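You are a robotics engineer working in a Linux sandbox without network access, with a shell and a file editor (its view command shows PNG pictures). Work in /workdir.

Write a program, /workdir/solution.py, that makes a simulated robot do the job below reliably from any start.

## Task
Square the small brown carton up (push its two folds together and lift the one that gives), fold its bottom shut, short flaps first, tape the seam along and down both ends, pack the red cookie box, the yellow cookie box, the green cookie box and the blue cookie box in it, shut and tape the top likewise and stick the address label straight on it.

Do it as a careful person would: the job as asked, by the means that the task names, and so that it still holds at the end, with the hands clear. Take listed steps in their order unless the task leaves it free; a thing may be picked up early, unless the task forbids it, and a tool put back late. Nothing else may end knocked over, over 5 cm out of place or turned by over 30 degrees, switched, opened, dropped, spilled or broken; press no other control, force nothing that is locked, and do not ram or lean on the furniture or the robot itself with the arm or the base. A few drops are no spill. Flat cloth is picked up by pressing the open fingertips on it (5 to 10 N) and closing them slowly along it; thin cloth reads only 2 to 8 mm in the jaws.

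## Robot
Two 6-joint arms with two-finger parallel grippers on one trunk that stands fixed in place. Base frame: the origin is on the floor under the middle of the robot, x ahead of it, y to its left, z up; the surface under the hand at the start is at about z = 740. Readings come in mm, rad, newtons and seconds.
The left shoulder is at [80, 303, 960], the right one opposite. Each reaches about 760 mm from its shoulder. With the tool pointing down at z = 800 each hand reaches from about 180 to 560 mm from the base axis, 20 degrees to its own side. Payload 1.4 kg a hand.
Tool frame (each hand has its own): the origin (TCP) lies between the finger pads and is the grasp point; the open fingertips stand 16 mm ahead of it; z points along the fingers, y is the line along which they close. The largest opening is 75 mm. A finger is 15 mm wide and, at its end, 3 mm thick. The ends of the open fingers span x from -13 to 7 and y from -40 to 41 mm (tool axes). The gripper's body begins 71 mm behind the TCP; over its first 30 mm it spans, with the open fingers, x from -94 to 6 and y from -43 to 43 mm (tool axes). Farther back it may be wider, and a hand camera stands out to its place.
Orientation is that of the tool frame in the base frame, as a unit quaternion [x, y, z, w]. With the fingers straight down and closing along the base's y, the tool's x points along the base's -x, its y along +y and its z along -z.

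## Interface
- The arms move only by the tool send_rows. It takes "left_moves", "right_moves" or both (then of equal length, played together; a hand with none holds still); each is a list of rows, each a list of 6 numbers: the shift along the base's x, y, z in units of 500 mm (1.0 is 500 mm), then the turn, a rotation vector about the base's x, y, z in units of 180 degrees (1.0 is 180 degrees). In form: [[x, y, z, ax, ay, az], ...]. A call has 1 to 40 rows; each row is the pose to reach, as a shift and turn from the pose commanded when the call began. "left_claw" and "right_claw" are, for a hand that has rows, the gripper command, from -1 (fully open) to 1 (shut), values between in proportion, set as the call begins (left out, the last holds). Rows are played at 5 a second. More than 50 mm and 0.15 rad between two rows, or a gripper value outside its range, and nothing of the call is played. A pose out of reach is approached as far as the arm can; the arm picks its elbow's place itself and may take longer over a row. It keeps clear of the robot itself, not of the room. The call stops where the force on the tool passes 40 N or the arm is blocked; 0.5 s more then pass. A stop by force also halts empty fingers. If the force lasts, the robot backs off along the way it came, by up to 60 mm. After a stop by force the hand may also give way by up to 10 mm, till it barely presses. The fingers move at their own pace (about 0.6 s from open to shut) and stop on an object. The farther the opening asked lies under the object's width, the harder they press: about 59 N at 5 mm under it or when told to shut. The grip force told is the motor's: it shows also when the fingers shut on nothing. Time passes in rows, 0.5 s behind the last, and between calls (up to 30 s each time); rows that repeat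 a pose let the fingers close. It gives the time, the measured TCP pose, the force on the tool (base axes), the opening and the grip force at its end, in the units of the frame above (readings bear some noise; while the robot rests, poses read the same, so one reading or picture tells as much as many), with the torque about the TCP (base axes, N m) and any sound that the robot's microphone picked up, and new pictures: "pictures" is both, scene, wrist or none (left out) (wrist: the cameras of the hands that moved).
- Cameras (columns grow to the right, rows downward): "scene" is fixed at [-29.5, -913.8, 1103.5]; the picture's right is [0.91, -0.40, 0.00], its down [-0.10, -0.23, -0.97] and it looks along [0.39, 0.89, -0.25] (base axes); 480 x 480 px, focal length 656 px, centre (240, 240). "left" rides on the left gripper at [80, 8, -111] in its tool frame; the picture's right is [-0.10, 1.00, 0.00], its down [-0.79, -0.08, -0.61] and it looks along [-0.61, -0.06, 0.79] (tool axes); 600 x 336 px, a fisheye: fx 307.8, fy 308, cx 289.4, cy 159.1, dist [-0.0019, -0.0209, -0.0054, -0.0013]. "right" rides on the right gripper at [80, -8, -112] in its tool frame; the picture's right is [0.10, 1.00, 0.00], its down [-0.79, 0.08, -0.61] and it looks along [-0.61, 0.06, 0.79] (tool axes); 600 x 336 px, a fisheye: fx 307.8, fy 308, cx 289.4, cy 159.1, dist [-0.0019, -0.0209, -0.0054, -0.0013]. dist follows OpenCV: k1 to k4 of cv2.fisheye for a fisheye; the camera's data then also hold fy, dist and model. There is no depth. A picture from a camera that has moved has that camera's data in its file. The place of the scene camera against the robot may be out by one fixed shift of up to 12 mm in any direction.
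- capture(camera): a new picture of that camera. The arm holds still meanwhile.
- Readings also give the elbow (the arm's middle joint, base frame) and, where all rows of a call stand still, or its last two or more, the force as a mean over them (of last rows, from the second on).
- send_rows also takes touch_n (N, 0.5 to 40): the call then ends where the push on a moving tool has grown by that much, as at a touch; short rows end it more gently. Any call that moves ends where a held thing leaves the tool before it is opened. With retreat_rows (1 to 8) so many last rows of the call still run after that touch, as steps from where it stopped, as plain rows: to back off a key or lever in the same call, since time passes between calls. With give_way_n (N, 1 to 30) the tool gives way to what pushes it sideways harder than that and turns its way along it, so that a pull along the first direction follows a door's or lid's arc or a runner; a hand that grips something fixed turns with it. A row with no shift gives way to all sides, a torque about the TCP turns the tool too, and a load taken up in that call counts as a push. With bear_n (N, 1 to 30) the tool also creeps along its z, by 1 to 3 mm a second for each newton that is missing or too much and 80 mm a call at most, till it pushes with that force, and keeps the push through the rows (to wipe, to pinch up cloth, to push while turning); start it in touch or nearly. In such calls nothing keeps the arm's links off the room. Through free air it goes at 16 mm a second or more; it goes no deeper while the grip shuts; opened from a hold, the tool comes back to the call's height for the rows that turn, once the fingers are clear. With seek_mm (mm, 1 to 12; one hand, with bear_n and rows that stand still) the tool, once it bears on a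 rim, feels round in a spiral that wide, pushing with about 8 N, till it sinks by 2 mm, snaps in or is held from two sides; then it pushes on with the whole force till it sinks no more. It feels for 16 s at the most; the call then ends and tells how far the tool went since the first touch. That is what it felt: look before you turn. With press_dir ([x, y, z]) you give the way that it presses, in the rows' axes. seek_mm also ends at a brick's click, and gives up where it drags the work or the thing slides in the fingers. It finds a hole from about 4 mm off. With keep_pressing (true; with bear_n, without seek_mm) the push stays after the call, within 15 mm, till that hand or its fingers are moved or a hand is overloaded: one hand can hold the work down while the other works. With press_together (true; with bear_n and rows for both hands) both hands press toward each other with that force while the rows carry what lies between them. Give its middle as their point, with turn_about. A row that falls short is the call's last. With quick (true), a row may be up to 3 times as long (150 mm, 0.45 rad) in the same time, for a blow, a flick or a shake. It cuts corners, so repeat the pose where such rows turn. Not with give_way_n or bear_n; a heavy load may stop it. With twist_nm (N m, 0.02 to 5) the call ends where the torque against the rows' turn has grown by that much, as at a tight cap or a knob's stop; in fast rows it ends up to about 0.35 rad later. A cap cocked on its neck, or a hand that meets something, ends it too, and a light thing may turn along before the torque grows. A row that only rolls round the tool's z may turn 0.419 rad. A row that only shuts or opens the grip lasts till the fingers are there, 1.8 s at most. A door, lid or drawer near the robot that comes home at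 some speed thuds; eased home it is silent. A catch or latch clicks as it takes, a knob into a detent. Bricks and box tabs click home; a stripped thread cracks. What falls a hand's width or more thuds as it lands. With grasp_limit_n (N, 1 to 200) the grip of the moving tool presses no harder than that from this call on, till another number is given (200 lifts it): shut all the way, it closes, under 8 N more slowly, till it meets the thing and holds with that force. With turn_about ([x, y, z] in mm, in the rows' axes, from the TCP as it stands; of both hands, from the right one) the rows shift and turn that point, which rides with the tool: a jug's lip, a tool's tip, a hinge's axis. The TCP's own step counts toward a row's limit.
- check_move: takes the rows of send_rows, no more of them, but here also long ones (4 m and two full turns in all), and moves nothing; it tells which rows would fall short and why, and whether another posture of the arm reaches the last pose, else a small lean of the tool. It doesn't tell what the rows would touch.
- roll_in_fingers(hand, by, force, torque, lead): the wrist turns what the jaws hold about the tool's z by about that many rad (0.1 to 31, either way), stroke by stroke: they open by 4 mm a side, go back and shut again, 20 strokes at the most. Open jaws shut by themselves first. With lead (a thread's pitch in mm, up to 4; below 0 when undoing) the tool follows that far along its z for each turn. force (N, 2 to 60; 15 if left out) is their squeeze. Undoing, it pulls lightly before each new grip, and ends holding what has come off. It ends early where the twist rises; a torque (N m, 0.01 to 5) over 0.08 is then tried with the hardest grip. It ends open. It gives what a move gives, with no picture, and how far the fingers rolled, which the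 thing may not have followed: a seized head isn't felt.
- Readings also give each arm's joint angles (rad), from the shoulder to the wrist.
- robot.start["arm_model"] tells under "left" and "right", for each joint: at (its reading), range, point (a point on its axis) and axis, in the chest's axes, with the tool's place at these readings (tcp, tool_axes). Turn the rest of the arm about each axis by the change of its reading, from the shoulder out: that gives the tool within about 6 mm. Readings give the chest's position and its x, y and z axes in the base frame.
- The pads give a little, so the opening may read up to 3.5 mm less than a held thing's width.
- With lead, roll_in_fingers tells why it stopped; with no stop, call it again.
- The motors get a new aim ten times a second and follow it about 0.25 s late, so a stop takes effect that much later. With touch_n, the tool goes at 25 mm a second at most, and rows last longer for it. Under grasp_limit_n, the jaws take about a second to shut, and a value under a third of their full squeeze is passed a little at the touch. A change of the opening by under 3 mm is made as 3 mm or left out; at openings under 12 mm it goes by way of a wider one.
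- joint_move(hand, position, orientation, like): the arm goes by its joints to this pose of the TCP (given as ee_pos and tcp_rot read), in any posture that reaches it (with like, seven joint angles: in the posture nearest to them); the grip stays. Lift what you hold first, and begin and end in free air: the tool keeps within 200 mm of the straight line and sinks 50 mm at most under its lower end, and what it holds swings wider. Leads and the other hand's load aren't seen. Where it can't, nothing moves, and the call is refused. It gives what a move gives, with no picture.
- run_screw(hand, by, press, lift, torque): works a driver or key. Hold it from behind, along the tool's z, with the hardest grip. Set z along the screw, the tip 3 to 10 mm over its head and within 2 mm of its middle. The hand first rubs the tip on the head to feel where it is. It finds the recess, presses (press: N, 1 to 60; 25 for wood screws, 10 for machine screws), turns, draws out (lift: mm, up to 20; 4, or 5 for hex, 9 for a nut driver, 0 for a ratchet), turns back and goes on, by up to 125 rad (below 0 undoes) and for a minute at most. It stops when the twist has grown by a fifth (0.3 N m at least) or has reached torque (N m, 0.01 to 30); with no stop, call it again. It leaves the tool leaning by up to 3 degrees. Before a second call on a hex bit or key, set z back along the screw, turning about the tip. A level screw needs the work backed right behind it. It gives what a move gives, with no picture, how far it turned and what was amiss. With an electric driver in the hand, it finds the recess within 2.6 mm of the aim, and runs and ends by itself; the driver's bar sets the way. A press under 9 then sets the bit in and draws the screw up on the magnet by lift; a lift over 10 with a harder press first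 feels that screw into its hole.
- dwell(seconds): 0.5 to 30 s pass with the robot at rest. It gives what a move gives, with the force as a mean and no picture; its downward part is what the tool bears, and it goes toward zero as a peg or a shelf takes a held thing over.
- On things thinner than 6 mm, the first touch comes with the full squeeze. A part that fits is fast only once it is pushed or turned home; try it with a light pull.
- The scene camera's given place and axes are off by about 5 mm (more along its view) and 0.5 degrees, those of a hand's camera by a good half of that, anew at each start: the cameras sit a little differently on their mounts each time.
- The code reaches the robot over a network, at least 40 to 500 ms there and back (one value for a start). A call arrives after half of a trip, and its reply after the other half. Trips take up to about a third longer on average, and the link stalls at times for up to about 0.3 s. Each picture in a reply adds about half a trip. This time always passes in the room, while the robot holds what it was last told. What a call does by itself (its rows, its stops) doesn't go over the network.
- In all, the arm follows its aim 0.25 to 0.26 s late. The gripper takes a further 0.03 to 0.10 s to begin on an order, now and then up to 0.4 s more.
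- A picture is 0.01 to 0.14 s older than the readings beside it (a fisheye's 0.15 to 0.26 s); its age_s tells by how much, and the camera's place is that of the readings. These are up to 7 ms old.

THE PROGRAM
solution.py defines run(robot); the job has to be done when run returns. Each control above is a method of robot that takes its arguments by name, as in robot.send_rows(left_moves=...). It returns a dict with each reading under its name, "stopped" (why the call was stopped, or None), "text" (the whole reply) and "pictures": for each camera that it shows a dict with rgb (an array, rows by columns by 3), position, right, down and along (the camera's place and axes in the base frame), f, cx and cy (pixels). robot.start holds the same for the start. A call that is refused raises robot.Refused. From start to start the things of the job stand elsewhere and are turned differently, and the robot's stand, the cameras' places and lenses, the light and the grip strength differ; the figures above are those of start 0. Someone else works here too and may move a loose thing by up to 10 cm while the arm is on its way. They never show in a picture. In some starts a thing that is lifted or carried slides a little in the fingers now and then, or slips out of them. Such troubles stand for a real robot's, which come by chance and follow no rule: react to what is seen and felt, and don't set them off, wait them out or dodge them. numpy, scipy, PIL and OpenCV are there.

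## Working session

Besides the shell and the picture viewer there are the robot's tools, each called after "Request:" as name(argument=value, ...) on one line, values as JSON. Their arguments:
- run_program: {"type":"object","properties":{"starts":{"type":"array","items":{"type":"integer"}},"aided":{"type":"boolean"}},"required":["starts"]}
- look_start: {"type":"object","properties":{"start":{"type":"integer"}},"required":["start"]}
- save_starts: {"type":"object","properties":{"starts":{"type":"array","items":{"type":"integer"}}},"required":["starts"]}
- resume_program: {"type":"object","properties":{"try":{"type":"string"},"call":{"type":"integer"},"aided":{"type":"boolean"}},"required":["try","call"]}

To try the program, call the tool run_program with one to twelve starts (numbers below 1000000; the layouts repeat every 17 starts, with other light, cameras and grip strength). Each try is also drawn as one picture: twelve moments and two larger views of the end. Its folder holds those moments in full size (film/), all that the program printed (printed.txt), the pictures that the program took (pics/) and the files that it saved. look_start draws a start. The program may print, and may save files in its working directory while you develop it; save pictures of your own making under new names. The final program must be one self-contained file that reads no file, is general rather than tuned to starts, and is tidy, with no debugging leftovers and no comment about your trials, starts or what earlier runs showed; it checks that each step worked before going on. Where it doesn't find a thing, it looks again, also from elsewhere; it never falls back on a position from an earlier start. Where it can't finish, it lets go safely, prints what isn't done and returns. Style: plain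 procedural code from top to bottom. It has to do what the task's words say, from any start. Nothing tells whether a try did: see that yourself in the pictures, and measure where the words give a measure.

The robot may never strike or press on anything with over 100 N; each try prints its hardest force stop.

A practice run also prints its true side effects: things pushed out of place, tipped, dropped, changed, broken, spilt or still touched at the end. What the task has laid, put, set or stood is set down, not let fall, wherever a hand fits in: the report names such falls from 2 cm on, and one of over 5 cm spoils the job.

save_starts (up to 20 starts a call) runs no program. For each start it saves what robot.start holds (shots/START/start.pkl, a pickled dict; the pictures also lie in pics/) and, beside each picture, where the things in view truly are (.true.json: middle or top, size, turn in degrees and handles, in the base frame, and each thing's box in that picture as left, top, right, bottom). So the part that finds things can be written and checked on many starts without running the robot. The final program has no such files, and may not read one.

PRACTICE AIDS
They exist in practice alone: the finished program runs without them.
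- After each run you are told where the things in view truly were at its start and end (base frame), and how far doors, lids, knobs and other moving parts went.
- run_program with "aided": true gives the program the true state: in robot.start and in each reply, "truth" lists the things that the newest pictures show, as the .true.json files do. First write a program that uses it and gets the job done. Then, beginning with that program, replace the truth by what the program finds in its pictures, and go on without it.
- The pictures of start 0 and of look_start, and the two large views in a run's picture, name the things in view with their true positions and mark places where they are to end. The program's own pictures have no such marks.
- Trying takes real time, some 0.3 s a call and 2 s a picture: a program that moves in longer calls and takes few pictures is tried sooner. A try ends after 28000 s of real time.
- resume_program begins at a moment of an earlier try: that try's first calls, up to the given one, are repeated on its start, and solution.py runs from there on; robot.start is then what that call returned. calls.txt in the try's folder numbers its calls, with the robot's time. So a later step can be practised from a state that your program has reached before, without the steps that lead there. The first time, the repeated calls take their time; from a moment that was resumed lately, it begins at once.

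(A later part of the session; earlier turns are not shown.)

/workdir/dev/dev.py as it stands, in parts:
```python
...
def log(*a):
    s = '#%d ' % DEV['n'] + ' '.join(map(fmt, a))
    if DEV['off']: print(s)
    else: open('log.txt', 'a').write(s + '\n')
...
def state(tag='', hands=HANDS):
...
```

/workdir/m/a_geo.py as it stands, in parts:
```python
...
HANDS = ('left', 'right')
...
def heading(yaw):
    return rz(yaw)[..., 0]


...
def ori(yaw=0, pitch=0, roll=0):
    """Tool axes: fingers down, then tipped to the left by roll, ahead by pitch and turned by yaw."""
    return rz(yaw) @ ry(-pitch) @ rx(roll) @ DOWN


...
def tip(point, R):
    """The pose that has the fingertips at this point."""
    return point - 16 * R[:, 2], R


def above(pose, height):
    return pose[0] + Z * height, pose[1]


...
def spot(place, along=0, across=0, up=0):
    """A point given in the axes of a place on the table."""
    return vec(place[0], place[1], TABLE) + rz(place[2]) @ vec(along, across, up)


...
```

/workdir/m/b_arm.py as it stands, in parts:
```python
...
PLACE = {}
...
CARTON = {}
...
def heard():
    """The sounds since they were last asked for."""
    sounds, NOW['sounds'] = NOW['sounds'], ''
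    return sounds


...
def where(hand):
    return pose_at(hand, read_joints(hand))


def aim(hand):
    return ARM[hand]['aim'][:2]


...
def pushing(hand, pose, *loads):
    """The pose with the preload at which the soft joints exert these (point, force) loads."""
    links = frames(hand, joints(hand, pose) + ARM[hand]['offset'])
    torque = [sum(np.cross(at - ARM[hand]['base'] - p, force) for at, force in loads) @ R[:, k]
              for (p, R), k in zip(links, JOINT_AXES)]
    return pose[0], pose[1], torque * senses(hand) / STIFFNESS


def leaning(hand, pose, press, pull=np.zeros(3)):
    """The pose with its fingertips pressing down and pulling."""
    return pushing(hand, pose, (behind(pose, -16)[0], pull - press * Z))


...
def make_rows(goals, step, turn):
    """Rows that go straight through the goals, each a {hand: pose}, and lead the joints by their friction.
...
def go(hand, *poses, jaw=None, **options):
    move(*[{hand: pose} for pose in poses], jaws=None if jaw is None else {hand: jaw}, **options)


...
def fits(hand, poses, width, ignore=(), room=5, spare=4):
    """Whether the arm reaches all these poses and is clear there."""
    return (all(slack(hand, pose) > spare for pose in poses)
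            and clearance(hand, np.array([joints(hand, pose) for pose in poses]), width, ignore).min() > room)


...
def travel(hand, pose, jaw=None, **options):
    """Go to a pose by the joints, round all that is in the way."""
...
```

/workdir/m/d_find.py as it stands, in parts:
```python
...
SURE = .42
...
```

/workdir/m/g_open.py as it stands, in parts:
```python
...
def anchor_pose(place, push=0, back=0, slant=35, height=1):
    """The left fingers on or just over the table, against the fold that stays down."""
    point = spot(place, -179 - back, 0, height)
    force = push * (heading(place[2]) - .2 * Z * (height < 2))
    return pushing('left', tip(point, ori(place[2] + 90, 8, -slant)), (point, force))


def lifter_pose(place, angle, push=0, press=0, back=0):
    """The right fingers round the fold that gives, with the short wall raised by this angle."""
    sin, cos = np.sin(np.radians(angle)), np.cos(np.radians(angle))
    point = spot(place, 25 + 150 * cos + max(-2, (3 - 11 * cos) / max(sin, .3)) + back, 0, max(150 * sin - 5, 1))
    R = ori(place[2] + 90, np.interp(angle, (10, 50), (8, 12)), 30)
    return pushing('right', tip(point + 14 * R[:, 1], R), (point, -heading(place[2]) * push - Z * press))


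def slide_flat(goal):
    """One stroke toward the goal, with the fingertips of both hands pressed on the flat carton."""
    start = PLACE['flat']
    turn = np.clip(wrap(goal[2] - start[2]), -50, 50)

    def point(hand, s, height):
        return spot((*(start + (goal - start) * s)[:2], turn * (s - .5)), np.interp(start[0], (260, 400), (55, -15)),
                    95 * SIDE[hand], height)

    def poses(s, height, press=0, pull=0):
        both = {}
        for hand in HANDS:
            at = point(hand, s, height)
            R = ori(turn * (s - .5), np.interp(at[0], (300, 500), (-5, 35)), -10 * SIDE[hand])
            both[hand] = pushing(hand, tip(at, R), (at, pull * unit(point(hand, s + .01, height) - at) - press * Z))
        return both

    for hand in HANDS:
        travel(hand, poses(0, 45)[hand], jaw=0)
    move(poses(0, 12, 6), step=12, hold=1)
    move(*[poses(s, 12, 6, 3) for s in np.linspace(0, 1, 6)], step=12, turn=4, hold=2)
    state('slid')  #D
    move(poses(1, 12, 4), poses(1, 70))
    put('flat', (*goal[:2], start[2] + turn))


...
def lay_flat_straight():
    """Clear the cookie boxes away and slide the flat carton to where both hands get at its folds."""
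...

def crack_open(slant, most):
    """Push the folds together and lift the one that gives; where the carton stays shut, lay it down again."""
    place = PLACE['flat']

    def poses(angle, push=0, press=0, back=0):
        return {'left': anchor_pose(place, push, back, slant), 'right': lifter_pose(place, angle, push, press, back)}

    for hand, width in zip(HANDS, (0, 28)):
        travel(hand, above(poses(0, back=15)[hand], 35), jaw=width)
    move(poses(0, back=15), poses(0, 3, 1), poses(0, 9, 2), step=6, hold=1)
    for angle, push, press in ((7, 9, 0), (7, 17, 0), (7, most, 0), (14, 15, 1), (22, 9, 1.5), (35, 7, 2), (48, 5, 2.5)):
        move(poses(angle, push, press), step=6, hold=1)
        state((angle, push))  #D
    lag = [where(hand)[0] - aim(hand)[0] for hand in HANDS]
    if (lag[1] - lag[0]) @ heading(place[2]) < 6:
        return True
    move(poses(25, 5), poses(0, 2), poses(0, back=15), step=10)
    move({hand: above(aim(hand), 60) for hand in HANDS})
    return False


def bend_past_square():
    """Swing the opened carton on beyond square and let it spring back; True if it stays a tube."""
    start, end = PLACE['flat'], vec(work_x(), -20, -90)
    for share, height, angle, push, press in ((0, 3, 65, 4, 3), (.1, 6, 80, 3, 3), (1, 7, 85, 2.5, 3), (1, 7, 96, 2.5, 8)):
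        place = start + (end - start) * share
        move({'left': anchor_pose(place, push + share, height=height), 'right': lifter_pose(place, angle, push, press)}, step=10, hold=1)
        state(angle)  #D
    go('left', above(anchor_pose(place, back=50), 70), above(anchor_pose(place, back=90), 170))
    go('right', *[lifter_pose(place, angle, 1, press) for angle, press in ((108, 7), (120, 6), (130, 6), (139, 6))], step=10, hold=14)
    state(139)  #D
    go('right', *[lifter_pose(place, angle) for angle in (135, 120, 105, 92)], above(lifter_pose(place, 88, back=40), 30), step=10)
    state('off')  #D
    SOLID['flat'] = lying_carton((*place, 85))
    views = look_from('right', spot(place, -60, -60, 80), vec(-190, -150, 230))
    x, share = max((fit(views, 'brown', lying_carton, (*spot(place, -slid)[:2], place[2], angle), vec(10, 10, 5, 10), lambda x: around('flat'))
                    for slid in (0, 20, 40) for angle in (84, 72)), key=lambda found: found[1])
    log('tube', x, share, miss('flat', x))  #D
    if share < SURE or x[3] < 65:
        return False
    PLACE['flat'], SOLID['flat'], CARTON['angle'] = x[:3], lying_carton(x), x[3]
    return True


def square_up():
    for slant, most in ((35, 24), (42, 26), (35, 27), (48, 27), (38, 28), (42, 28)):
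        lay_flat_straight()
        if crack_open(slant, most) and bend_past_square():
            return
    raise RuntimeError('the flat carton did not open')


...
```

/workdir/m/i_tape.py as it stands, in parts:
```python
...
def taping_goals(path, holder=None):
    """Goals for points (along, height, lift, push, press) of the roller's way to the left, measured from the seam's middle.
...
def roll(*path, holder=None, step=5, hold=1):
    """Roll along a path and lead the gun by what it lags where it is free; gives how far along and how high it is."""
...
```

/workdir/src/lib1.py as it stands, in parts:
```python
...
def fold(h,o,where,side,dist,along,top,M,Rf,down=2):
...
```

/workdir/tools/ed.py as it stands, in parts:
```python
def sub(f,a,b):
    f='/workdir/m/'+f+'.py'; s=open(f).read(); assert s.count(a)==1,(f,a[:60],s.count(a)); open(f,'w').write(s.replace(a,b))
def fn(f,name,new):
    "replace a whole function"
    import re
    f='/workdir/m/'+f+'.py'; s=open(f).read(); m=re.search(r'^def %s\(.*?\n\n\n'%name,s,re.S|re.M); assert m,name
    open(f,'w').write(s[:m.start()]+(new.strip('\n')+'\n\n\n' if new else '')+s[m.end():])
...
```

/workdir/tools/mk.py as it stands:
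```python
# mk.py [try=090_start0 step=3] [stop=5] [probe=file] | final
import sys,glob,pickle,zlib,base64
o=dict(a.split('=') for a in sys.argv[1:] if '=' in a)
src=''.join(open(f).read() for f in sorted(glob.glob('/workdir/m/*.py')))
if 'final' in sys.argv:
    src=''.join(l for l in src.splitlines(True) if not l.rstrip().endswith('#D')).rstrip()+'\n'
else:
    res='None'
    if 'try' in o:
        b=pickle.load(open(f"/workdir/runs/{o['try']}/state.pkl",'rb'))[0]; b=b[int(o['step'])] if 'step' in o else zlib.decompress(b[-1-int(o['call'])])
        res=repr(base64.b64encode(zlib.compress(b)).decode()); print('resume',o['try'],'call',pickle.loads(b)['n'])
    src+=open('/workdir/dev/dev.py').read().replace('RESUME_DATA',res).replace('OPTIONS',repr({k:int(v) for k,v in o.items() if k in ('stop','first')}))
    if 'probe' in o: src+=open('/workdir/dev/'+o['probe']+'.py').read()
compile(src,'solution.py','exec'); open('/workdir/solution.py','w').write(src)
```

```bash
cd /workdir && cat m/b_arm.py && cat dev/p.py
```

```text
# ---------------------------------------------------------------- moving
# All poses are true ones: the joint offsets that the cameras find are taken out on the way to the robot.

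ROBOT = {}
NOW = {}
ARM = {}
PLACE = {}
SOLID = {}
CARTON = {}
GUN = {}
ROOM = {}


class Slipped(RuntimeError):
    """A held thing has left the fingers."""


def ask(control, **arguments):
    reply = getattr(ROBOT['link'], control)(**arguments)
    NOW.update(reply, sounds=NOW['sounds'] + (reply.get('heard') or ''))
    return reply


def heard():
    """The sounds since they were last asked for."""
    sounds, NOW['sounds'] = NOW['sounds'], ''
    return sounds


def begin(robot):
    ROBOT['link'] = robot
    for store in (NOW, ARM, PLACE, SOLID, CARTON, GUN, ROOM):
        store.clear()
    NOW.update(robot.start, sounds='')
    for hand in HANDS:
        ARM[hand] = dict(offset=np.zeros(6), base=np.zeros(3), mount=np.zeros(6), load=np.zeros((0, 4)), holds=False)
        rest(hand)
    SOLID['table'] = [block((0, 0, 0), (0, 0, -200), (4000, 4000, 400))]
    SOLID['trunk'] = [block((0, 0, 0), (0, 0, 100), (350, 1000, 80)), block((0, 0, 0), (10, 0, 600), (100, 90, 1000))]


def read_joints(hand):
    return np.delete(NOW[hand + '_joint angles'], 2)


def pose_at(hand, q):
    p, R = frames(hand, q + ARM[hand]['offset'])[-1]
    return p + ARM[hand]['base'], R


def where(hand):
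    return pose_at(hand, read_joints(hand))


def aim(hand):
    return ARM[hand]['aim'][:2]


def opening(hand):
    return NOW[hand + '_opening']


def joints(hand, pose):
    return solve(hand, pose[0] - ARM[hand]['base'], pose[1]) - ARM[hand]['offset']


def slack(hand, pose):
    """Degrees that the tightest joint has left at this pose."""
    q = joints(hand, pose)
    return np.degrees(np.minimum(q - LOW, HIGH - q).min())


def rest(hand):
    """Take the measured pose as the commanded one, as the robot does after a stop."""
    sent = vec(*NOW[hand + '_ee_pos']), Rotation.from_quat(NOW[hand + '_tcp_rot']).as_matrix(), 0
    ARM[hand].update(sent=sent, aim=where(hand) + (0,), drift=np.zeros(6))


def pushing(hand, pose, *loads):
    """The pose with the preload at which the soft joints exert these (point, force) loads."""
    links = frames(hand, joints(hand, pose) + ARM[hand]['offset'])
    torque = [sum(np.cross(at - ARM[hand]['base'] - p, force) for at, force in loads) @ R[:, k]
              for (p, R), k in zip(links, JOINT_AXES)]
    return pose[0], pose[1], torque * senses(hand) / STIFFNESS


def leaning(hand, pose, press, pull=np.zeros(3)):
    """The pose with its fingertips pressing down and pulling."""
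    return pushing(hand, pose, (behind(pose, -16)[0], pull - press * Z))


def pieces(starts, ends, step, turn):
    """Cut the moves of the hands into equally many pieces of at most step mm and turn degrees."""
    count = max(max(length(ends[h][0] - starts[h][0]) / step,
                    np.degrees(length(rotvec(ends[h][1] @ starts[h][1].T))) / turn) for h in ends)
    return [{h: between(starts[h], ends[h], s) for h in ends} for s in np.linspace(0, 1, int(count) + 2)[1:]]


def make_rows(goals, step, turn):
    """Rows that go straight through the goals, each a {hand: pose}, and lead the joints by their friction.

    Each row gives, for each hand, the pose to send, the pose aimed at, the way the joints drift and the goal's number.
    """
    rows = [{h: ARM[h] for h in goals[0]}]
    before = {h: joints(h, aim(h)) + ARM[h]['aim'][2] for h in goals[0]}
    for number, goal in enumerate(goals):
        goal = {h: (tuple(pose) + (0,))[:3] for h, pose in goal.items()}
        for piece in pieces({h: rows[-1][h]['aim'] for h in goal}, goal, step, turn):
            raw, drift = {}, {}
            for h, pose in piece.items():
                if slack(h, pose) < -6:
                    log('REACH', h, pose[0], np.degrees(joints(h, pose)))  #D
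                    raise RuntimeError(f'a pose lies out of the {h} arm\'s reach')
                watch(h, pose)  #D
                q = joints(h, pose) + pose[2]
                drift[h] = np.clip(rows[-1][h]['drift'] + (q - before[h]) / np.radians(.2), -1, 1)
                before[h] = q
                raw[h] = frames(h, np.clip(q + FRICTION * drift[h], LOW + .01, HIGH - .01))[-1] + (0,)
            rows += [{h: dict(sent=sent[h], aim=piece[h], drift=drift[h], goal=number) for h in goal}
                     for sent in pieces({h: rows[-1][h]['sent'] for h in goal}, raw, 48, 8.3)]
    return rows[1:]


def as_moves(rows):
    return {h + '_moves': [np.r_[(row[h]['sent'][0] - p) / 500, rotvec(row[h]['sent'][1] @ R.T) / np.pi].tolist() for row in rows]
            for h in rows[0] for p, R, _ in [ARM[h]['sent']]}


def allowed(*goals):
    """Whether the robot itself would go through these goals."""
    return 'fall short' not in ask('check_move', **as_moves(make_rows(goals, 44, 8)[:40]))['text']


def move(*goals, step=35, turn=7, hold=0, jaws=None, **options):
    """Go straight through the goals, each a {hand: pose}.

    Raises RuntimeError if the robot stops on the way, except where open fingers merely part from a thing.
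    """
    for h in jaws or {}:
        ARM[h]['holds'] = False
    rows = make_rows(goals, step, turn)
    rows += rows[-1:] * hold
    claws = {h + '_claw': float(1 - width / 37.5) for h, width in (jaws or {}).items()}
    for first in range(0, len(rows), 40):
        part = rows[first:first + 40]
        reply = ask('send_rows', **as_moves(part), **claws, **options)
        if reply['stopped'] or 'out of reach' in reply['text']:
            aims = {h: ARM[h]['aim'] for h in HANDS}
            for h in HANDS if reply['stopped'] else goals[0]:
                rest(h)
            parted = re.search(r'row (\d+) \((\w+) hand\): the held thing left', reply['stopped'] or '')
            if parted and not ARM[parted[2]]['holds']:
                left_over = goals[part[:int(parted[1])][-1][next(iter(goals[0]))]['goal']:]
                return move(*[{**aims, **goal} for goal in left_over], step=step, turn=turn, hold=hold, **options)
            if parted:
                raise Slipped(f'a thing slipped from the {parted[2]} hand')
            raise RuntimeError(f'a move was stopped ({reply["stopped"] or "out of reach"})')
        for h, row in part[-1].items():
            ARM[h].update(row)


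def go(hand, *poses, jaw=None, **options):
    move(*[{hand: pose} for pose in poses], jaws=None if jaw is None else {hand: jaw}, **options)


def shift(hand, by, **options):
    go(hand, (aim(hand)[0] + by, aim(hand)[1]), **options)


def grip(hand, width, force=200):
    """Set the jaws where the hand stands; gives the opening that they come to."""
    if ask('send_rows', **{hand + '_moves': [[0.] * 6] * 4, hand + '_claw': float(1 - width / 37.5)}, grasp_limit_n=force)['stopped']:
        for h in HANDS:
            rest(h)
    ARM[hand]['holds'] = width == 0
    return opening(hand)


def body(hand, q, width=None):
    """Balls of the upper arm, of the forearm, and of the hand with what it holds."""
    links = [(p + ARM[hand]['base'], R) for p, R in frames(hand, q + ARM[hand]['offset'])]
    tool = np.r_[hand_balls(opening(hand) if width is None else width), ARM[hand]['load']]
    return arm_balls(links) + (carried(links[-1], tool),)


def gaps(hand, q, width=None, ignore=()):
    """Distances of the arm from itself and from each thing that is known, for one set of joint angles or many."""
    upper, fore, tool = body(hand, q, width)
    balls = np.concatenate([fore, tool], -2)
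    found = [ball_gap(tool, upper)]
    if 'arm' not in ignore:
        other = np.concatenate(body(OTHER[hand], joints(OTHER[hand], aim(OTHER[hand]))))
        found.append(ball_gap(np.concatenate([upper, balls], -2), other) - 25)
    for name in sorted(set(SOLID) - set(ignore)):
        found.append(np.min([box_distance(balls[..., :3], box) - balls[..., 3] for box in SOLID[name]], (0, -1)))
    return np.stack(found, -1)


def clearance(hand, q, width=None, ignore=()):
    return gaps(hand, q, width, ignore).min(-1)


def fits(hand, poses, width, ignore=(), room=5, spare=4):
    """Whether the arm reaches all these poses and is clear there."""
    return (all(slack(hand, pose) > spare for pose in poses)
            and clearance(hand, np.array([joints(hand, pose) for pose in poses]), width, ignore).min() > room)


def route(hand, start, goal, width, room):
    """Joint-space corners of a way that keeps room mm clear, or less near its ends; None if there is none."""
    ends = [(pose_at(hand, q)[0], q, gaps(hand, q, width)) for q in (start, goal)]

    def free(a, b):
        way = np.linspace(a, b, 3 + int(np.abs((b - a) * (2, 2, 2, 1, 1, .6)).max() / .06))
        p = pose_at(hand, way)[0]
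        need = np.min([gap - 1.5 + room / 240 * (length(p - at) + 40 * length(way - q))[:, None] for at, q, gap in ends], 0)
        return all((gaps(hand, way[k::4], width) > np.minimum(need[k::4], room)).all() for k in range(min(4, len(way))))

    if free(start, goal):
        return [goal]
    dice = np.random.default_rng(0)
    vias = [joints(hand, (p + Z * up - R[:, 2] * back, R)) for p, R in (pose_at(hand, start), pose_at(hand, goal))
            for up in (0, 40, 90, 150) for back in (0, 40, 90) if up or back]
    corners = np.array([start, goal, joints(hand, (vec(300, 300 * SIDE[hand], 1010), ori(0, 15)))])
    vias = np.r_[vias, dice.dirichlet((1, 1, .6), 300) @ corners + dice.normal(0, 1, (300, 6)) * dice.uniform(.1, .6, (300, 1))]
    vias = np.clip(vias, LOW + .06, HIGH - .06)
    links = frames(hand, vias)
    wrist_ahead = ((links[4][0] - links[0][0]) * links[0][1][..., 0]).sum(1) > 90
    vias = vias[wrist_ahead & (clearance(hand, vias, width) > room)]
    near_start, near_goal = [], []
    for via in vias[np.argsort(length(vias - start) + length(vias - goal))][:90]:
        a, b = free(start, via), free(via, goal)
        if a and b:
            return [via, goal]
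        for first, second in [(via, v) for v in near_goal[-4:] if a] + [(v, via) for v in near_start[-4:] if b]:
            if free(first, second):
                return [first, second, goal]
        near_start += [via] * a
        near_goal += [via] * b
    return None


def travel(hand, pose, jaw=None, **options):
    """Go to a pose by the joints, round all that is in the way."""
    start, goal = joints(hand, aim(hand)), joints(hand, pose)
    width = max(opening(hand), jaw or 0)
    corners = route(hand, start, goal, width, 28) or route(hand, start, goal, width, 12)
    if corners is None:
        log('NO WAY', hand, pose[0], why(hand, start, width), why(hand, goal, width))  #D
        raise RuntimeError(f'the {hand} arm finds no free way')
    poses = []
    for a, b in zip([start] + corners, corners):
        p = pose_at(hand, np.linspace(a, b, 9))[0]
        count = int(max(8 * length(np.diff(p, axis=0)).max() / 40, length(b - a) / .2)) + 2
        poses += [pose_at(hand, q) for q in np.linspace(a, b, count)[1:]]
    go(hand, *[p + tuple(pose[2:]) for p in poses], jaw=jaw, **{'step': 44, 'turn': 8, **options})
    if options.get('hold') and length(where(hand)[0] - aim(hand)[0]) > 8: log('lag', hand, where(hand)[0] - aim(hand)[0])  #D


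def make_way(hand, jaw=None):
    if not ARM[hand]['holds']:
        travel(hand, pose_at(hand, PARKED), jaw)


def probe():
    def lift(place, z, push, press, back, roll, w):
        point = spot(place, 174 + back, 0, z)
        R = ori(place[2] + 90, 4, roll)
        return pushing('right', tip(point + w / 2 * R[:, 1], R), (point, -heading(place[2]) * push - Z * press))
    def th():
        T = DEV['now']; return [T[k]['now'] if k != 'c back wall' else 180 - T[k]['now'] for k in ('c left wall', 'c right wall', 'c back wall') if k in T][0]
    for slant, roll0, roll, w, z in ((35,7,20,28,7),(35,11,11,75,1),(50,30,30,28,1),(26,30,30,28,1),(35,10,10,28,5),(45,7,20,28,7),(26,7,20,28,7),(35,45,45,20,1)):
        place = PLACE['flat']
        def poses(z, push=0, press=0, back=0, roll=roll0):
            return {'left': anchor_pose(place, push, back, slant), 'right': lift(place, z, push, press, back, roll, w)}
        for hand, width in zip(HANDS, (0, w)):
            travel(hand, above(poses(z, back=12)[hand], 35), jaw=width)
        move(poses(z, back=12), poses(z, 0, 1.5, 12), poses(z, 3, 1.5), poses(z, 7, 1.5), step=6, hold=1)
        o = []
        for push in (7, 11, 15, 19, 23, 27):
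            move(poses(z + 10, push, roll=roll), step=6, hold=1)
            o.append((push, round(th(), 1)))
            if th() > 4 or length(where('left')[0] - aim('left')[0]) > 30: break
        state((slant, roll0, roll, w, z, o[-2:]))
        move(poses(z + 6, 2, roll=roll), poses(z + 6, back=15, roll=roll), step=10)
        move({hand: above(aim(hand), 60) for hand in HANDS})
        if th() > 2.2:
            log('after', th())
            p = tip(spot(place, 0, 0, 11), ori(0, 10))
            go('right', above(p, 50), jaw=0); go('right', p, leaning('right', p, 4), hold=2, step=5); go('right', above(p, 50))
        lay_flat_straight()
```

```bash
cd /workdir && cat m/i_tape.py
```

```text
# ---------------------------------------------------------------- taping

def on_gun(place, grip):
    """Pose of the hand that has this grip on the lying gun."""
    return spot(place, *grip[0][:2], 29), rz(place[2]) @ grip[1]


def taping_grip():
    return vec(-40, -18, 0), ori(180, 12 if CARTON['rim'] > 150 else 4)


def grip_fits(place, grip, spare):
    pose = on_gun(place, grip)
    return fits('right', (pose, above(pose, 55)), 60, ('gun',), spare, spare)


def lying_gun(place):
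    return carried((spot(place, up=29), rz(place[2])), GUN_BALLS)


def gun_room(place, zone=()):
    """Distance of the lying gun from all other things, from the boxes of a zone and from the table's edge."""
    balls = lying_gun(place)
    found = [(box_distance(balls[:, :3], box) - balls[:, 3]).min() for box in around('gun') + list(zone)]
    return min(found + [on_table(vec(*spot(place, u, n)[:2], 0)) + 20 for u, n in ((-20, 0), (120, -40))])


def gun_places(near, zone=()):
    """Free places at which the right hand can grip the gun for taping, those near a place first."""
    places = np.random.default_rng(0).uniform((200, -620, -180), (600, -100, 180), (5000, 3))
    off = np.abs(wrap(places[:, 2] - yaw_of((places[:, :2] - shoulder('right')[:2]).T)))
    places = places[(off > 60) & (off < 135)]
    for place in places[np.argsort(length(places[:, :2] - near[:2]) + np.abs(wrap(places[:, 2] - near[2])))]:
        if gun_room(place, zone) > 18 and grip_fits(place, taping_grip(), 9):
            yield place


def gun_drag(start, goal):
    """Poses in which the right hand drags the gun by its handle from start to goal; None if it cannot."""
    step = vec(*(goal - start)[:2], wrap(goal[2] - start[2]))
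    way = [start + step * s for s in np.linspace(0, 1, 10)]
    if min(gun_room(place) for place in way[1:-1]) > min(12, gun_room(start) - 2, gun_room(goal) - 2):
        for pitch in (10, 0, 20, -10, 30, -20, 40):
            poses = [on_gun(place, (vec(pitch * .8 - 82, -18, 0), ori(0, pitch))) for place in way]
            if fits('right', poses + [above(poses[0], 55), above(poses[-1], 55)], 60, ('gun',), 6):
                return poses
    return None


def grasp_gun(seat):
    """Shut the right hand on the gun's handle; False if the gun has moved or was missed."""
    before = PLACE['gun']
    travel('right', above(on_gun(before, seat), 55), jaw=60, hold=1)
    if not confirm('gun', [look('right')], before) or length((PLACE['gun'] - before)[:2]) > 20:
        return False
    pose = on_gun(PLACE['gun'], seat)
    go('right', above(pose, 35), pose, step=12, hold=1)
    if 17 < grip('right', 0) < 27:
        return True
    leave_gun()
    return False


def leave_gun():
    grip('right', 60)
    drop_load('right')
    go('right', above(aim('right'), 55))


@contextmanager
def gun_may_slip():
    """Open the hand and look for the gun if it slips out."""
    try:
        yield
    except Slipped:
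        log('gun lost', truth('gun'))  #D
        PLACE['gun'] = vec(*where('right')[0][:2], 0)
        SOLID.pop('gun', None)
        grip('right', 60)
        drop_load('right')
        sight('gun', hands=['right'])


def drag_gun(poses, goal):
    place = PLACE['gun']
    with gun_may_slip():
        if grasp_gun(((poses[0][0] - spot(place, up=29)) @ rz(place[2]), rz(-place[2]) @ poses[0][1])):
            go('right', *[pushing('right', above(pose, 2), (pose[0], 2 * Z)) for pose in poses], step=15, turn=5, hold=2)
            put('gun', goal)
            leave_gun()
            log('dragged gun', goal, truth('gun'))  #D


def watch_gun():
    """See by its red hub how far the gun has slid and tipped in the fingers, and note that in the grip."""
    def misses(x):
        G = R @ turn.T @ ry(x[2])
        start, ways = (eye(view)[0] - p) @ G + at - (35 + x[0], 8 + x[1], 26), rays(view, edge[edge[:, 1] > 2]) @ G
        return np.r_[3 * (length(start - ways * start[2] / ways[:, 2:]) - 36.5), x / 10]

    drop_load('right')
    view, (p, R), (at, turn) = look('right'), where('right'), taping_grip()
    blobs = cv2.findContours((colour_share(view, 'red') > .5).astype(np.uint8), cv2.RETR_EXTERNAL, cv2.CHAIN_APPROX_NONE)[0]
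    if max(map(cv2.contourArea, blobs), default=0) < 4000:
        raise Slipped('the tape gun slipped from the hand')
    edge = cv2.convexHull(max(blobs, key=cv2.contourArea))[:, 0]
    seat = least_squares(misses, np.zeros(3), loss='cauchy')
    GUN['seats'] += [seat.x] * int(np.median(np.abs(seat.fun)) < 1)
    slid = GUN['seats'][-1] - GUN['seats'][0] if GUN['seats'] else np.zeros(3)
    log('seat', seat.x, np.median(np.abs(seat.fun)), slid)  #D
    far = length(slid * (1, 0, 2))
    hold_gun((at - X * slid[0], ry(-slid[2]) @ turn) if far > 3 else (at, turn))
    return far


def raise_gun():
    """Lift the gripped gun upright to the right end wall; if it has slid far by then, lay it down again."""
    GUN.update(taken=PLACE['gun'], seats=[], lead=np.zeros(3), skew=0)
    watch_gun()
    del SOLID['gun']
    go('right', gun_pose(spot(PLACE['gun'], *ROLLER[:2], 85), rz(PLACE['gun'][2])), step=12, hold=1)
    gunstate('lifted')  #D
    travel('right', taping_goals([(-160, -60, 78, 0, 0)])[0]['right'])
    if watch_gun() > 7:
        put_gun_down(GUN['taken'])


def take_gun():
    """Take the gun up with the taping grip, first turning it on the table so that the wrist can."""
    for _ in range(8):
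        place = sight('gun', hands=['right'])
        if not grip_fits(place, taping_grip(), 3):
            plan = next(((poses, goal) for goal in gun_places(place) for poses in [gun_drag(place, goal)] if poses), None)
            if plan is None:
                break
            drag_gun(*plan)
        elif grasp_gun(taping_grip()):
            with gun_may_slip():
                raise_gun()
        if ARM['right']['holds']:
            return
    raise RuntimeError('the tape gun could not be taken')


def put_gun_down(place):
    hold_gun(GUN['grip'])
    roller = spot(place, *ROLLER[:2], 29)
    with gun_may_slip():
        travel('right', gun_pose(roller + 56 * Z, rz(place[2])), hold=1)
        go('right', gun_pose(roller + 4 * Z, rz(place[2])), on_gun(place, GUN['grip']), step=8, hold=2)
        put('gun', place)
        leave_gun()
    log('gun down', place, truth('gun'))  #D


def park_gun():
    """Lay the gun down clear of where the carton is turned over, ready to be taken again."""
    drop_load('right')
    poses = [squeezing(TURNING_PLACE, *point)['right'] for point in ((105, 105, 140), (70, -75, 105), (88, -75, 124))]
    hand = np.concatenate([body('right', joints('right', pose), 0)[2] for pose in poses])
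    goal = max(gun_places(GUN['taken'], [block((410, 0, 0), (0, 0, 0), (230, 270, 200))]), default=GUN['taken'],
               key=lambda place: min(ball_gap(hand, lying_gun(place)), 15) + min(gun_room(place), 40) / 4)
    put_gun_down(goal)
    if length((PLACE['gun'] - goal)[:2]) > 30:
        take_gun()
        put_gun_down(goal)


def return_gun():
    """Lay the gun down and drag it back to where it was found."""
    drop_load('right')
    home_place = GUN['home']
    goals = [home_place + (x, 0, yaw) for yaw in (0, -8, 8) for x in (0, 18, -18)]

    def drags(place):
        return ((poses, goal) for goal in goals for poses in [gun_drag(place, goal)] if poses)

    put_gun_down(next((place for place in gun_places(home_place) if any(drags(place))), GUN['taken']))
    for _ in range(5):
        place = sight('gun')
        if length((place - home_place)[:2]) < 32 and abs(wrap(place[2] - home_place[2])) < 18:
            return
        plan = next(drags(place), None)
        if plan is None:
            break
        drag_gun(*plan)
    raise RuntimeError('the tape gun could not be put back')


def taping_goals(path, holder=None):
    """Goals for points (along, height, lift, push, press) of the roller's way to the left, measured from the seam's middle.

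    holder is the pose and the force with which the left hand keeps the carton still.
    """
    place = PLACE['carton']
    way = -heading(place[2])
    goals = []
    for along, height, lift, push, press in path:
        roller = spot(place, *vec(-along, 0, CARTON['rim'] + 3 + height) + GUN['lead'])
        goals.append({'right': gun_pose(roller, gun_axes(place[2] + 180 + GUN['skew'], lift), push * way - press * Z)})
        if holder:
            goals[-1]['left'] = leaning('left', *holder, -.7 * push * way)
    return goals


def roll(*path, holder=None, step=5, hold=1):
    """Roll along a path and lead the gun by what it lags where it is free; gives how far along and how high it is."""
    move(*taping_goals(path, holder), step=step, hold=hold)
    watch_gun()
    along, height, _, push, press = path[-1]
    place, (p, R) = PLACE['carton'], where('right')
    felt = (p + R @ ((ROLLER - GUN['grip'][0]) @ GUN['grip'][1]) - spot(place, up=CARTON['rim'] + 3)) @ rz(place[2])
    GUN['lead'] = np.clip(GUN['lead'] + .55 * (vec(-along, 0, height) - felt) * (push == 0, 1, press == 0), -15, 15)
    gunstate(path[-1])  #D
    return -felt[0], felt[2]


def unrolled():
    """Whether tape has been heard to unroll, and not to tear."""
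    sounds = heard()
    return 'rip' in sounds and 'snap' not in sounds


def start_tape(lid):
    """Stick the tape's end to the right end wall and roll it up and on to the seam; False if it did not take or tore."""
    for along in (-145, -130, -119):
        roll((along, -60, 78, 0, 0))
    heard()
    for push in (1.5, 3, 4.5, 5.5, 6.5):
        roll((-114.5, -60, 78, push, 0), holder=lid, hold=int(push) + 1)
        if push > 4 and 'rip' in heard():
            break
    for height, lift in ((-38, 72), (-15, 63)):
        roll((-114.5, height, lift, min(push, 5), 0), holder=lid, step=4)
    if not unrolled():
        return False
    if not any(roll((-114.5, 0, 60, 1.5, 0), (-111, height, 58, 1, 0), (-90, height, 56, 0, 0), holder=lid)[0] > -101
               for height in (9, 14, 19)):
        raise RuntimeError('the tape gun did not get over the edge')
    move(*taping_goals([(-90, 11.5, 56, 0, press) for press in (2, 4, 6, 7.5)]), hold=2)
    if roll((-52, 11.5, 56, 0, 7.5))[1] < -9:
        raise RuntimeError('the roller does not rest on the seam')
    return unrolled()


def sent_balls(hand, pose):
    """Balls of an arm where the robot's own guard takes it to be at this pose."""
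    return np.concatenate(body(hand, joints(hand, pose) + pose[2] - ARM[hand]['offset'])) - np.r_[ARM[hand]['base'], 0]


def crossing_plans(path):
    """Skews of the gun and holds on the seam behind it, those that leave most room between the crossed arms first."""
    holds = np.random.default_rng(0).uniform((10, -45, -25, 20, -15), (70, 10, 5, 38, 0), (200, 5))
    holds = [tip(spot(PLACE['carton'], along, across, CARTON['rim'] + 4), ori(*angles)) for along, across, *angles in holds]
    holders = [(pose, 9) for pose in holds if min(slack('left', pose), slack('left', above(pose, 30))) > 3]
    plans = []
    for GUN['skew'] in range(-6, 7, 2):
        poses = [goal['right'] for goal in taping_goals(path)]
        if min(slack('right', (pose[0] + 7 * Y, pose[1])) for pose in poses) < 2:
            continue
        right = np.array([sent_balls('right', pose) for pose in poses])
        right[:, 5:10, 3] += 20
        for holder in holders:
            gap = ball_gap(sent_balls('left', leaning('left', *holder)), right).min()
            plans.append((min(gap, 20 + gap / 5) - 1.5 * abs(GUN['skew']), GUN['skew'], holder))
    GUN['skew'] = 0
    log('plans', [(round(p[0]), p[1]) for p in sorted(plans, key=lambda plan: -plan[0])[:30:6]])  #D
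    return [plan[1:] for plan in sorted(plans, key=lambda plan: -plan[0])[:30:3]]


def end_tape():
    """Roll over the left edge and down that wall, with the left hand on the tape behind the gun, and cut.

    Gives False if the tape tore on the way.
    """
    down = [(114.5, -16, 30, -4, 0), (114.5, -35, 29, -4, 0)]
    cuts = [(114.5, -54, lift, -4, 0) for lift in (28, 40, 46, 51, 56)]
    away = [(114.5, -54, 46, 0, 0), (130, -54, 42, 0, 0)]
    roll((99, 11.5, 40, 0, 1.5), (110, 8, 40, 0, .5), (118, -3, 39, 0, 0), (118, -16, 37, 0, 0))
    for GUN['skew'], holder in crossing_plans(down + cuts + away):
        roll((118, -16, 30, 0, 0))
        if route('left', joints('left', aim('left')), joints('left', above(holder[0], 30)), opening('left'), 12):
            travel('left', above(holder[0], 30))
            if allowed(*taping_goals(down + cuts + away, holder)):
                break
    else:
        raise RuntimeError('the left hand cannot steady the carton behind the gun')
    go('left', leaning('left', *holder), step=10, hold=1)
    for point in down:
        roll(point, holder=holder, hold=2)
    whole = unrolled()
    for point in cuts:
        if 'snap' not in NOW['sounds']:
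            roll(point, holder=holder, hold=3)
    roll(*away, holder=holder)
    go('left', holder[0], above(holder[0], 40))
    make_way('left', 12)
    if 'snap' not in heard():
        raise RuntimeError('the tape was not cut')
    GUN['skew'] = 0
    roll((135, 45, 55, 0, 0), (-130, 55, 60, 0, 0), step=25, hold=0)
    return whole


def tape_shows():
    """The tape is much more colourful than the card beside it."""
    place, view = sight_carton('left'), NOW['view']
    lines = [pixels(view, np.array([spot(place, u, s * n, CARTON['rim'] + 3) for u in range(-85, 86, 10) for s in (1, -1)]))
             for n in (10, 50)]
    seam, card = (np.average(sample(view['saturation'], at), weights=sample(view['open'], at) + 1e-9) for at in lines)
    log('tape', seam, card)  #D
    make_way('left')
    return seam > 1.25 * card


def roll_tape(lid):
    """Roll one strip up the right end wall, along the seam and down the left one; False if it is not whole."""
    if not start_tape((lid, 14)):
        roll((-135, 55, 62, 0, 0), step=20)
        return False
    go('left', lid, *[(lid[0] - heading(PLACE['carton'][2]) * back + Z * up, lid[1]) for back, up in ((20, 30), (180, 60))])
    make_way('left', 12)
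    for along, lift in ((-10, 50), (40, 45), (88, 40)):
        roll((along, 11.5, lift, 0, 7.5), step=8)
    return end_tape() & tape_shows()


def tape_seam():
    """Tape the flaps that the left hand keeps down, if need be anew."""
    for _ in range(4):
        lid = lid_pose(PLACE['carton'], -66, 14, 0, 56, 39)
        if length(aim('left')[0] - lid[0]) > 40:
            travel('left', above(lid[:2], 35), jaw=56)
            go('left', lid, step=10, hold=1)
        if not ARM['right']['holds']:
            take_gun()
        with gun_may_slip():
            if roll_tape(aim('left')):
                return
    raise RuntimeError('the tape does not lie along the seam')
```

```bash
cd /workdir && cat m/f_cookie.py m/e_pose.py m/z_run.py
```

```text
# ---------------------------------------------------------------- moving cookie boxes about

PACK_PITCH = -8


def cookie_pose(place, turn, pitch, roll=0):
    return tip(spot(place, up=22 + abs(roll) / 7), ori(place[2] + turn, pitch, roll))


def cookie_grips(hand, name, place, pitches=(PACK_PITCH, 5, 18, 30, 40, 46, 51), rolls=(0, 8, -8), spare=4):
    """The (turn, pitch, roll) with which a hand can take a cookie box at this place, plain ones first."""
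    for style in [(turn, pitch, roll) for roll in rolls for pitch in pitches for turn in (0, 180)]:
        pose = cookie_pose(place, *style)
        if fits(hand, (pose, above(pose, 45)), 75, (name, 'arm'), spare + 1, spare):
            yield style


def take_cookie(hand, name, style, goal):
    """Grasp a cookie box and carry it to a pose; False if it has moved, did not come along or slipped out."""
    travel(hand, above(cookie_pose(PLACE[name], *style), 45), jaw=75, hold=1)
    if confirm(name, [look(hand)], PLACE[name]):
        pose = cookie_pose(PLACE[name], *style)
        if not fits(hand, [pose], 75, (name, 'arm'), 0, 0):
            return False
        go(hand, above(pose, 30), pose, step=15, hold=1)
        del SOLID[name]
        with suppress(Slipped):
            if 46 < grip(hand, 0, 15) < 58:
                go(hand, above(pose, 50), step=20)
                log('took', name, style, opening(hand), truth(name))  #D
                ARM[hand]['load'] = np.array([(*(vec(u, n, -2) @ ori(0, style[1]) + 16 * Z), 22) for u in (-26, 0, 26) for n in (-11, 11)])
                travel(hand, goal)
                if opening(hand) > 46:
                    return True
        grip(hand, 75)
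        drop_load(hand)
        shift(hand, Z * max(0, TABLE + 100 - aim(hand)[0][2]))
        PLACE[name] = vec(*aim(hand)[0][:2], 0)
    sight(name)
    return False


def drop_load(hand):
    ARM[hand]['load'] = np.zeros((0, 4))


def free_places(name):
    """Places on the table with room for a cookie box, those near the left hand first."""
    places = np.random.default_rng(0).uniform((200, -250, 0), (720, 535, 180), (4000, 3))
    centres = np.c_[places[:, :2], np.full(len(places), TABLE + 10)]
    places = places[np.min([box_distance(centres, box) for box in around(name)], 0) > 66]
    return sorted((place for place in places if on_table(place) > 20), key=lambda place: length(place[:2] - (410, 430)))


def carry_plans(name, wishes):
    """Ways to carry a cookie box, as (hand, grip, new place, pose there), for each (hand, test of a place) in turn."""
    for hand, wanted in wishes:
        styles = list(cookie_grips(hand, name, PLACE[name]))
        for place in filter(wanted, free_places(name) if styles else []):
            for style in styles[:4]:
                for end in cookie_grips(hand, name, place, style[1:2], (0,), 7):
                    yield hand, style, place, cookie_pose(place, *end)


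def cookie_room(name, place):
    rim = np.array([spot(place, u, n, 8) for u in (-42, -14, 14, 42) for n in (-27, 0, 27)])
    return min(box_distance(rim, box).min() for box in around(name))


def draw_plans(name):
    """Ways to draw a cookie box over the table with shut fingers on its top, as (hand, first pose, step)."""
    def merit(step):
        gripped = any(any(cookie_grips(hand, name, place + step, spare=8)) for hand in HANDS)
        return 200 * gripped + 2 * min(cookie_room(name, place + step), 30) - length((place + step)[:2] - (410, 300))

    place = PLACE[name]
    steps = [step for far in (35, 55, 80, 110) for step in heading(np.arange(0, 360, 20)) * far if on_table(place + step) > 0
             and min(cookie_room(name, place + step * s) for s in (.25, .5, .75, 1)) > min(8, cookie_room(name, place) - 1)]
    for step in sorted(steps, key=merit, reverse=True):
        for slant, off in ((0, 0), (20, 0), (32, 0), (-15, 0), (39, 0), (39, -15), (-15, 15), (-30, 15)):
            for hand, side in ((hand, side) for hand in HANDS for side in (1, -1)):
                out = yaw_of(spot(place) - shoulder(hand))
                pose = tip(spot(place, up=38) + heading(out) * off, ori(out + 90 * side, 0, -slant * side))
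                if fits(hand, [(pose[0] + by + Z * up, pose[1]) for by in (0, step) for up in (0, 35)], 0, (name, 'arm')):
                    yield hand, pose, step


def draw_cookie(name):
    """Draw a cookie box that no hand can grasp to a better place."""
    plan = next(draw_plans(name), None)
    if plan is None:
        raise RuntimeError(f'the {name} cookie box is out of reach')
    hand, pose, step = plan
    log('draw', name, PLACE[name], hand, step, np.degrees(joints(hand, pose)))  #D
    free_hand(hand)
    travel(hand, above(pose, 35), jaw=0, hold=1)
    way = [leaning(hand, (pose[0] + step * s + 4 * Z, pose[1]), 4, unit(step) * (s > 0)) for s in np.linspace(0, 1, 5)]
    go(hand, way[0], step=10, hold=1)
    go(hand, *way, step=8, hold=2)
    go(hand, (pose[0] + step + 45 * Z, pose[1]))
    put(name, PLACE[name] + step)
    sight(name)


def free_hand(hand):
    if ARM[hand]['holds']:
        leave_flap(hand)
    make_way(OTHER[hand])


def packing_grips(name, place, spare):
    return cookie_grips('left', name, place, (PACK_PITCH,), spare=spare)


def packable(name, place, spare):
    return any(packing_grips(name, place, spare))


def rearrange(name, good):
    """Carry a cookie box, if need be from one hand to the other, until good(place, margin) holds."""
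    def handy(place):
        return any(cookie_grips('left', name, place, rolls=(0,), spare=8))

    for _ in range(9):
        if good(PLACE[name], 0):
            return
        wishes = [('left', lambda place: good(place, 12) and packable(name, place, 7)), ('left', lambda place: good(place, 12))]
        plan = next(carry_plans(name, wishes + [(hand, handy) for hand in HANDS if not handy(PLACE[name])]), None)
        if plan is None:
            draw_cookie(name)
            continue
        hand, style, place, pose = plan
        log('carry', name, PLACE[name], hand, style, place)  #D
        free_hand(hand)
        if take_cookie(hand, name, style, above(pose, 45)):
            with suppress(Slipped):
                go(hand, above(pose, 1), step=12, hold=1)
            grip(hand, 75)
            drop_load(hand)
            put(name, place)
            go(hand, above(pose, 45), hold=1)
            if not confirm(name, [look(hand)], place):
                sight(name)
    raise RuntimeError(f'the {name} cookie box could not be moved to a good place')


def make_room(zone):
    """Move the cookie boxes out of these boxes, to where the left hand gets at them."""
    def good(place, margin):
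        return (min(box_distance(spot(place, u), box) for box in zone for u in (-18, 18)) > 27 + margin
                and place[1] > 180 + 8 * margin and any(cookie_grips('left', name, place)))

    for name in sorted(COOKIES, key=lambda name: -PLACE[name][1]):
        rearrange(name, good)


# ---------------------------------------------------------------- the carton's shape, and poses of the hands

RIGHT, FAR, LEFT, NEAR = 0, 90, 180, 270
ROLLER = vec(142, -52, 0)
GUN_BALLS = np.array([(x, -18, 0, 15) for x in range(-140, -20, 22)] + [(142, -52, z, 11.5) for z in (-18, 0, 18)]
                     + [(*heading(yaw)[:2] * 34 + (35, 8), z, 22) for yaw in range(0, 360, 45) for z in (-12, 12)]
                     + [(110, -28, z, 18) for z in (-12, 12)])


def flap_point(hinge, out, fold, radius, off):
    """A point at a radius from a flap's hinge and off its inner face."""
    return hinge + rz(out) @ ry(-fold) @ vec(off, 0, radius)


def hinge_of(place, side, along=0):
    """A point on the upper hinge of the wall that faces side degrees off the carton's long axis."""
    long_wall = side % 180 != 0
    return spot((place[0], place[1], place[2] + side), 75 if long_wall else 100, along, CARTON['rim'] - 3 * (not long_wall))


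def standing_carton(place, folds=(0, 0, 0, 0), shear=0):
    """Floor, walls and upper flaps, with the flaps' folds in the order of the sides 0, 90, 180 and 270."""
    boxes = [block(place, (0, 0, 3), (200, 150, 6))] * (CARTON['rim'] < 150)
    for k, fold in enumerate(folds):
        long_wall = k % 2
        out = place[2] + 90 * k + shear * (not long_wall)
        hinge = spot(place, up=CARTON['rim'] - 3 * (not long_wall)) + heading(place[2] + 90 * k + shear * long_wall) * (100, 75)[long_wall]
        half = (75, 100)[long_wall]
        height = hinge[2] - TABLE
        boxes.append((hinge + heading(out) * 1.5 - Z * height / 2, rz(out), vec(1.5, half + 1, height / 2)))
        boxes.append((flap_point(hinge, out, fold, 37.5, 1.5), rz(out) @ ry(-fold), vec(1.5, half + 1, 37.5)))
    return boxes


def pinch(hand, hinge, out, fold, slant, radius):
    """Pose that pinches a flap at a radius from its hinge, the fingers slanted along the flap from the hand's side."""
    R = rz(out) @ ry(-fold) @ rx(-SIDE[hand] * slant)
    return flap_point(hinge, out, fold, radius, 1.5), R @ axes(-Z, Y * SIDE[hand])


def gun_axes(way, lift):
    """Axes of the upright gun that rolls toward the yaw way, its handle leading at the angle lift."""
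    return rz(way) @ ry(-lift) @ np.c_[-X, Z, Y]


def gun_pose(roller, R, push=np.zeros(3)):
    """Pose of the right hand that bears the gun with its roller here, pushing with this force."""
    origin = roller - R @ ROLLER
    pose = origin + R @ GUN['grip'][0], R @ GUN['grip'][1]
    return pushing('right', pose, (origin + R @ vec(14, -3, 0), 5 * Z), (roller, push))


def hold_gun(grip):
    GUN['grip'] = grip
    ARM['right']['load'] = np.c_[(GUN_BALLS[:, :3] - grip[0]) @ grip[1], GUN_BALLS[:, 3]]


STEPS = [('finding the things', survey), ('laying the carton straight', lay_flat_straight),
         ('squaring the carton up', square_up), ('standing it bottom up', stand_on_its_top),
         ('folding its bottom shut', fold_shut), ('taking the tape gun', take_gun), ('taping the bottom', tape_seam),
         ('laying the tape gun aside', park_gun), ('turning the carton over', turn_over), ('packing the cookie boxes', pack),
         ('folding the top shut', fold_shut), ('taking the tape gun again', take_gun), ('taping the top', tape_seam),
         ('putting the tape gun back', return_gun), ('sticking the label on', stick_label)]


def let_go(hand):
    """Set down what a hand carries, open it and draw it back."""
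    if hand == 'right' and 'taken' in GUN and 'gun' not in SOLID and ARM[hand]['holds']:
        put_gun_down(GUN['taken'])
    elif len(ARM[hand]['load']):
        with suppress(RuntimeError):
            shift(hand, Z * (TABLE + 38 - aim(hand)[0][2]), touch_n=8)
    grip(hand, min(opening(hand) + 15, 75))
    drop_load(hand)
    go(hand, above(behind(aim(hand), 45), 25))


def run(robot):
    begin(robot)
    for number, (_, step) in enumerate(STEPS):
        try:
            step()
        except (RuntimeError, robot.Refused) as trouble:
            print(f'Stopped because {trouble}. Not done: ' + ', '.join(name for name, _ in STEPS[number:]) + '.')
            for hand in HANDS:
                with suppress(RuntimeError, robot.Refused):
                    let_go(hand)
            return
    print('The carton is packed, taped and labelled.')
```

```bash
cd /workdir && cat > /tmp/e.py <<'EOF'
exec(open('tools/ed.py').read())
# D: pace
sub('b_arm', 'def make_rows(goals, step, turn):', 'def make_rows(goals, step, turn, pace=48):')
sub('b_arm', 'raw, 48, 8.3)]', 'raw, pace, 8.3)]')
sub('b_arm', 'def move(*goals, step=35, turn=7, hold=0, jaws=None, **options):\n    """Go straight through the goals, each a {hand: pose}.',
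 'def move(*goals, step=35, turn=7, pace=48, hold=0, jaws=None, **options):\n    """Go straight through the goals, each a {hand: pose}; pace limits a row\'s length with its preload.')
sub('b_arm', 'rows = make_rows(goals, step, turn)', 'rows = make_rows(goals, step, turn, pace)')
sub('g_open', 'move(poses(0, 12, 6), step=12, hold=1)', 'move(poses(0, 12, 6), pace=7, hold=1)')
sub('f_cookie', 'go(hand, way[0], step=10, hold=1)', 'go(hand, way[0], pace=8, hold=1)')
sub('i_tape', "go('left', leaning('left', *holder), step=10, hold=1)", "go('left', leaning('left', *holder), step=10, pace=12, hold=1)")
# C
sub('f_cookie', "if not fits(hand, [pose], 75, (name, 'arm'), 0, 0):", "if not fits(hand, [pose, above(pose, 50)], 75, (name, 'arm'), 0, 0):")
sub('f_cookie', "if fits(hand, (pose, above(pose, 45)), 75,", "if fits(hand, (pose, above(pose, 50)), 75,")
# B
fn('g_open', 'lifter_pose', '''def lifter_pose(place, angle, push=0, press=0, back=0, roll=9):
    """The right fingers at the fold that gives, with the short wall raised by this angle.

    One finger rests on top, and the first roll sets how far below it the other one meets the fold.
    """
    sin, cos = np.sin(np.radians(angle)), np.cos(np.radians(angle))
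    height = 150 * sin + np.interp(angle, (10, 40), (10.4 - roll / 2, -5))
    point = spot(place, 25 + 150 * cos + max(-1, (3 - 11 * cos) / max(sin, .3)) + back, 0, max(height, 1))
    R = ori(place[2] + 90, np.interp(angle, (5, 50), (4, 12)), np.interp(angle, (0, 14), (roll, 30)))
    return pushing('right', tip(point + 14 * R[:, 1], R), (point, -heading(place[2]) * push - Z * press))
''')
fn('g_open', 'crack_open', '''def crack_open(slant, roll, most):
    """Push the folds together and lift the one that gives; where the carton stays shut, lay it down again."""
    place = PLACE['flat']

    def poses(angle, push=0, press=0, back=0):
        return {'left': anchor_pose(place, push, back, slant), 'right': lifter_pose(place, angle, push, press, back, roll)}

    for hand, width in zip(HANDS, (0, 28)):
        travel(hand, above(poses(0, back=13)[hand], 35), jaw=width)
    move(poses(0, back=13), poses(0, 0, 1.5, 13), poses(0, 3, 1.5), poses(0, 7, 1.5), step=6, hold=1)
    for angle, push, press in ((4, 7, 0), (4, 11, 0), (5, 15, 0), (7, most, 0), (14, 13, 1), (22, 9, 1.5), (35, 7, 2), (48, 5, 2.5)):
        move(poses(angle, push, press), step=6, hold=1)
        state((angle, push))  #D
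    lag = [where(hand)[0] - aim(hand)[0] for hand in HANDS]
    log('crack', (lag[1] - lag[0]) @ heading(place[2]))  #D
    if -25 < (lag[1] - lag[0]) @ heading(place[2]) < 6:
        return True
    move(poses(25, 5), poses(1, 2), poses(1, back=13), step=10)
    move({hand: above(aim(hand), 60) for hand in HANDS})
    return False
''')
sub('g_open', 'if share < SURE or x[3] < 65:', 'if share < .6 or x[3] < 65:')
fn('g_open', 'square_up', '''def square_up():
    for style in ((35, 9, 18), (38, 12, 21), (35, 6, 21), (35, 30, 25), (42, 9, 25), (42, 30, 28)):
        lay_flat_straight()
        if crack_open(*style) and bend_past_square():
            return
    raise RuntimeError('the flat carton did not open')
''')
# A
sub('i_tape', "taping_goals([(-160, -60, 78, 0, 0)])", "taping_goals([(-160, -54, 78, 0, 0)])")
sub('i_tape', '''    for along in (-145, -130, -119):
        roll((along, -60, 78, 0, 0))
    heard()
    for push in (1.5, 3, 4.5, 5.5, 6.5):
        roll((-114.5, -60, 78, push, 0), holder=lid, hold=int(push) + 1)
        if push > 4 and 'rip' in heard():
            break
    for height, lift in ((-38, 72), (-15, 63)):
''', '''    depth = -60 if CARTON['rim'] > 150 else -54
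    for along in (-145, -130, -119):
        roll((along, depth, 78, 0, 0))
    heard()
    for push in (1.5, 3, 4.5, 5.5, 6.5):
        roll((-114.5, depth, 78, push, 0), holder=lid, hold=int(push) + 1)
        if push > 4 and 'rip' in heard():
            break
    roll((-114.5, depth + 8, 76, min(push, 5), 0), holder=lid, step=3)
    heard()
    for height, lift in ((-33, 70), (-15, 63)):
''')
EOF
python3 /tmp/e.py && cat tools/ed.py && python3 tools/mk.py try=128_start20 step=2 stop=3; ls runs | tail -12
```

```text
def sub(f,a,b):
    f='/workdir/m/'+f+'.py'; s=open(f).read(); assert s.count(a)==1,(f,a[:60],s.count(a)); open(f,'w').write(s.replace(a,b))
def fn(f,name,new):
    "replace a whole function"
    import re
    f='/workdir/m/'+f+'.py'; s=open(f).read(); m=re.search(r'^def %s\(.*?\n\n\n'%name,s,re.S|re.M); assert m,name
    open(f,'w').write(s[:m.start()]+(new.strip('\n')+'\n\n\n' if new else '')+s[m.end():])
def add(f,new): open('/workdir/m/'+f+'.py','a').write(new.strip('\n')+'\n\n\n')
resume 128_start20 call 114
124_start6
125_start10
126_start10
127_start10
128_start18
128_start20
128_start21
128_start22
128_start23
128_start25
129_start20
130_start20
```

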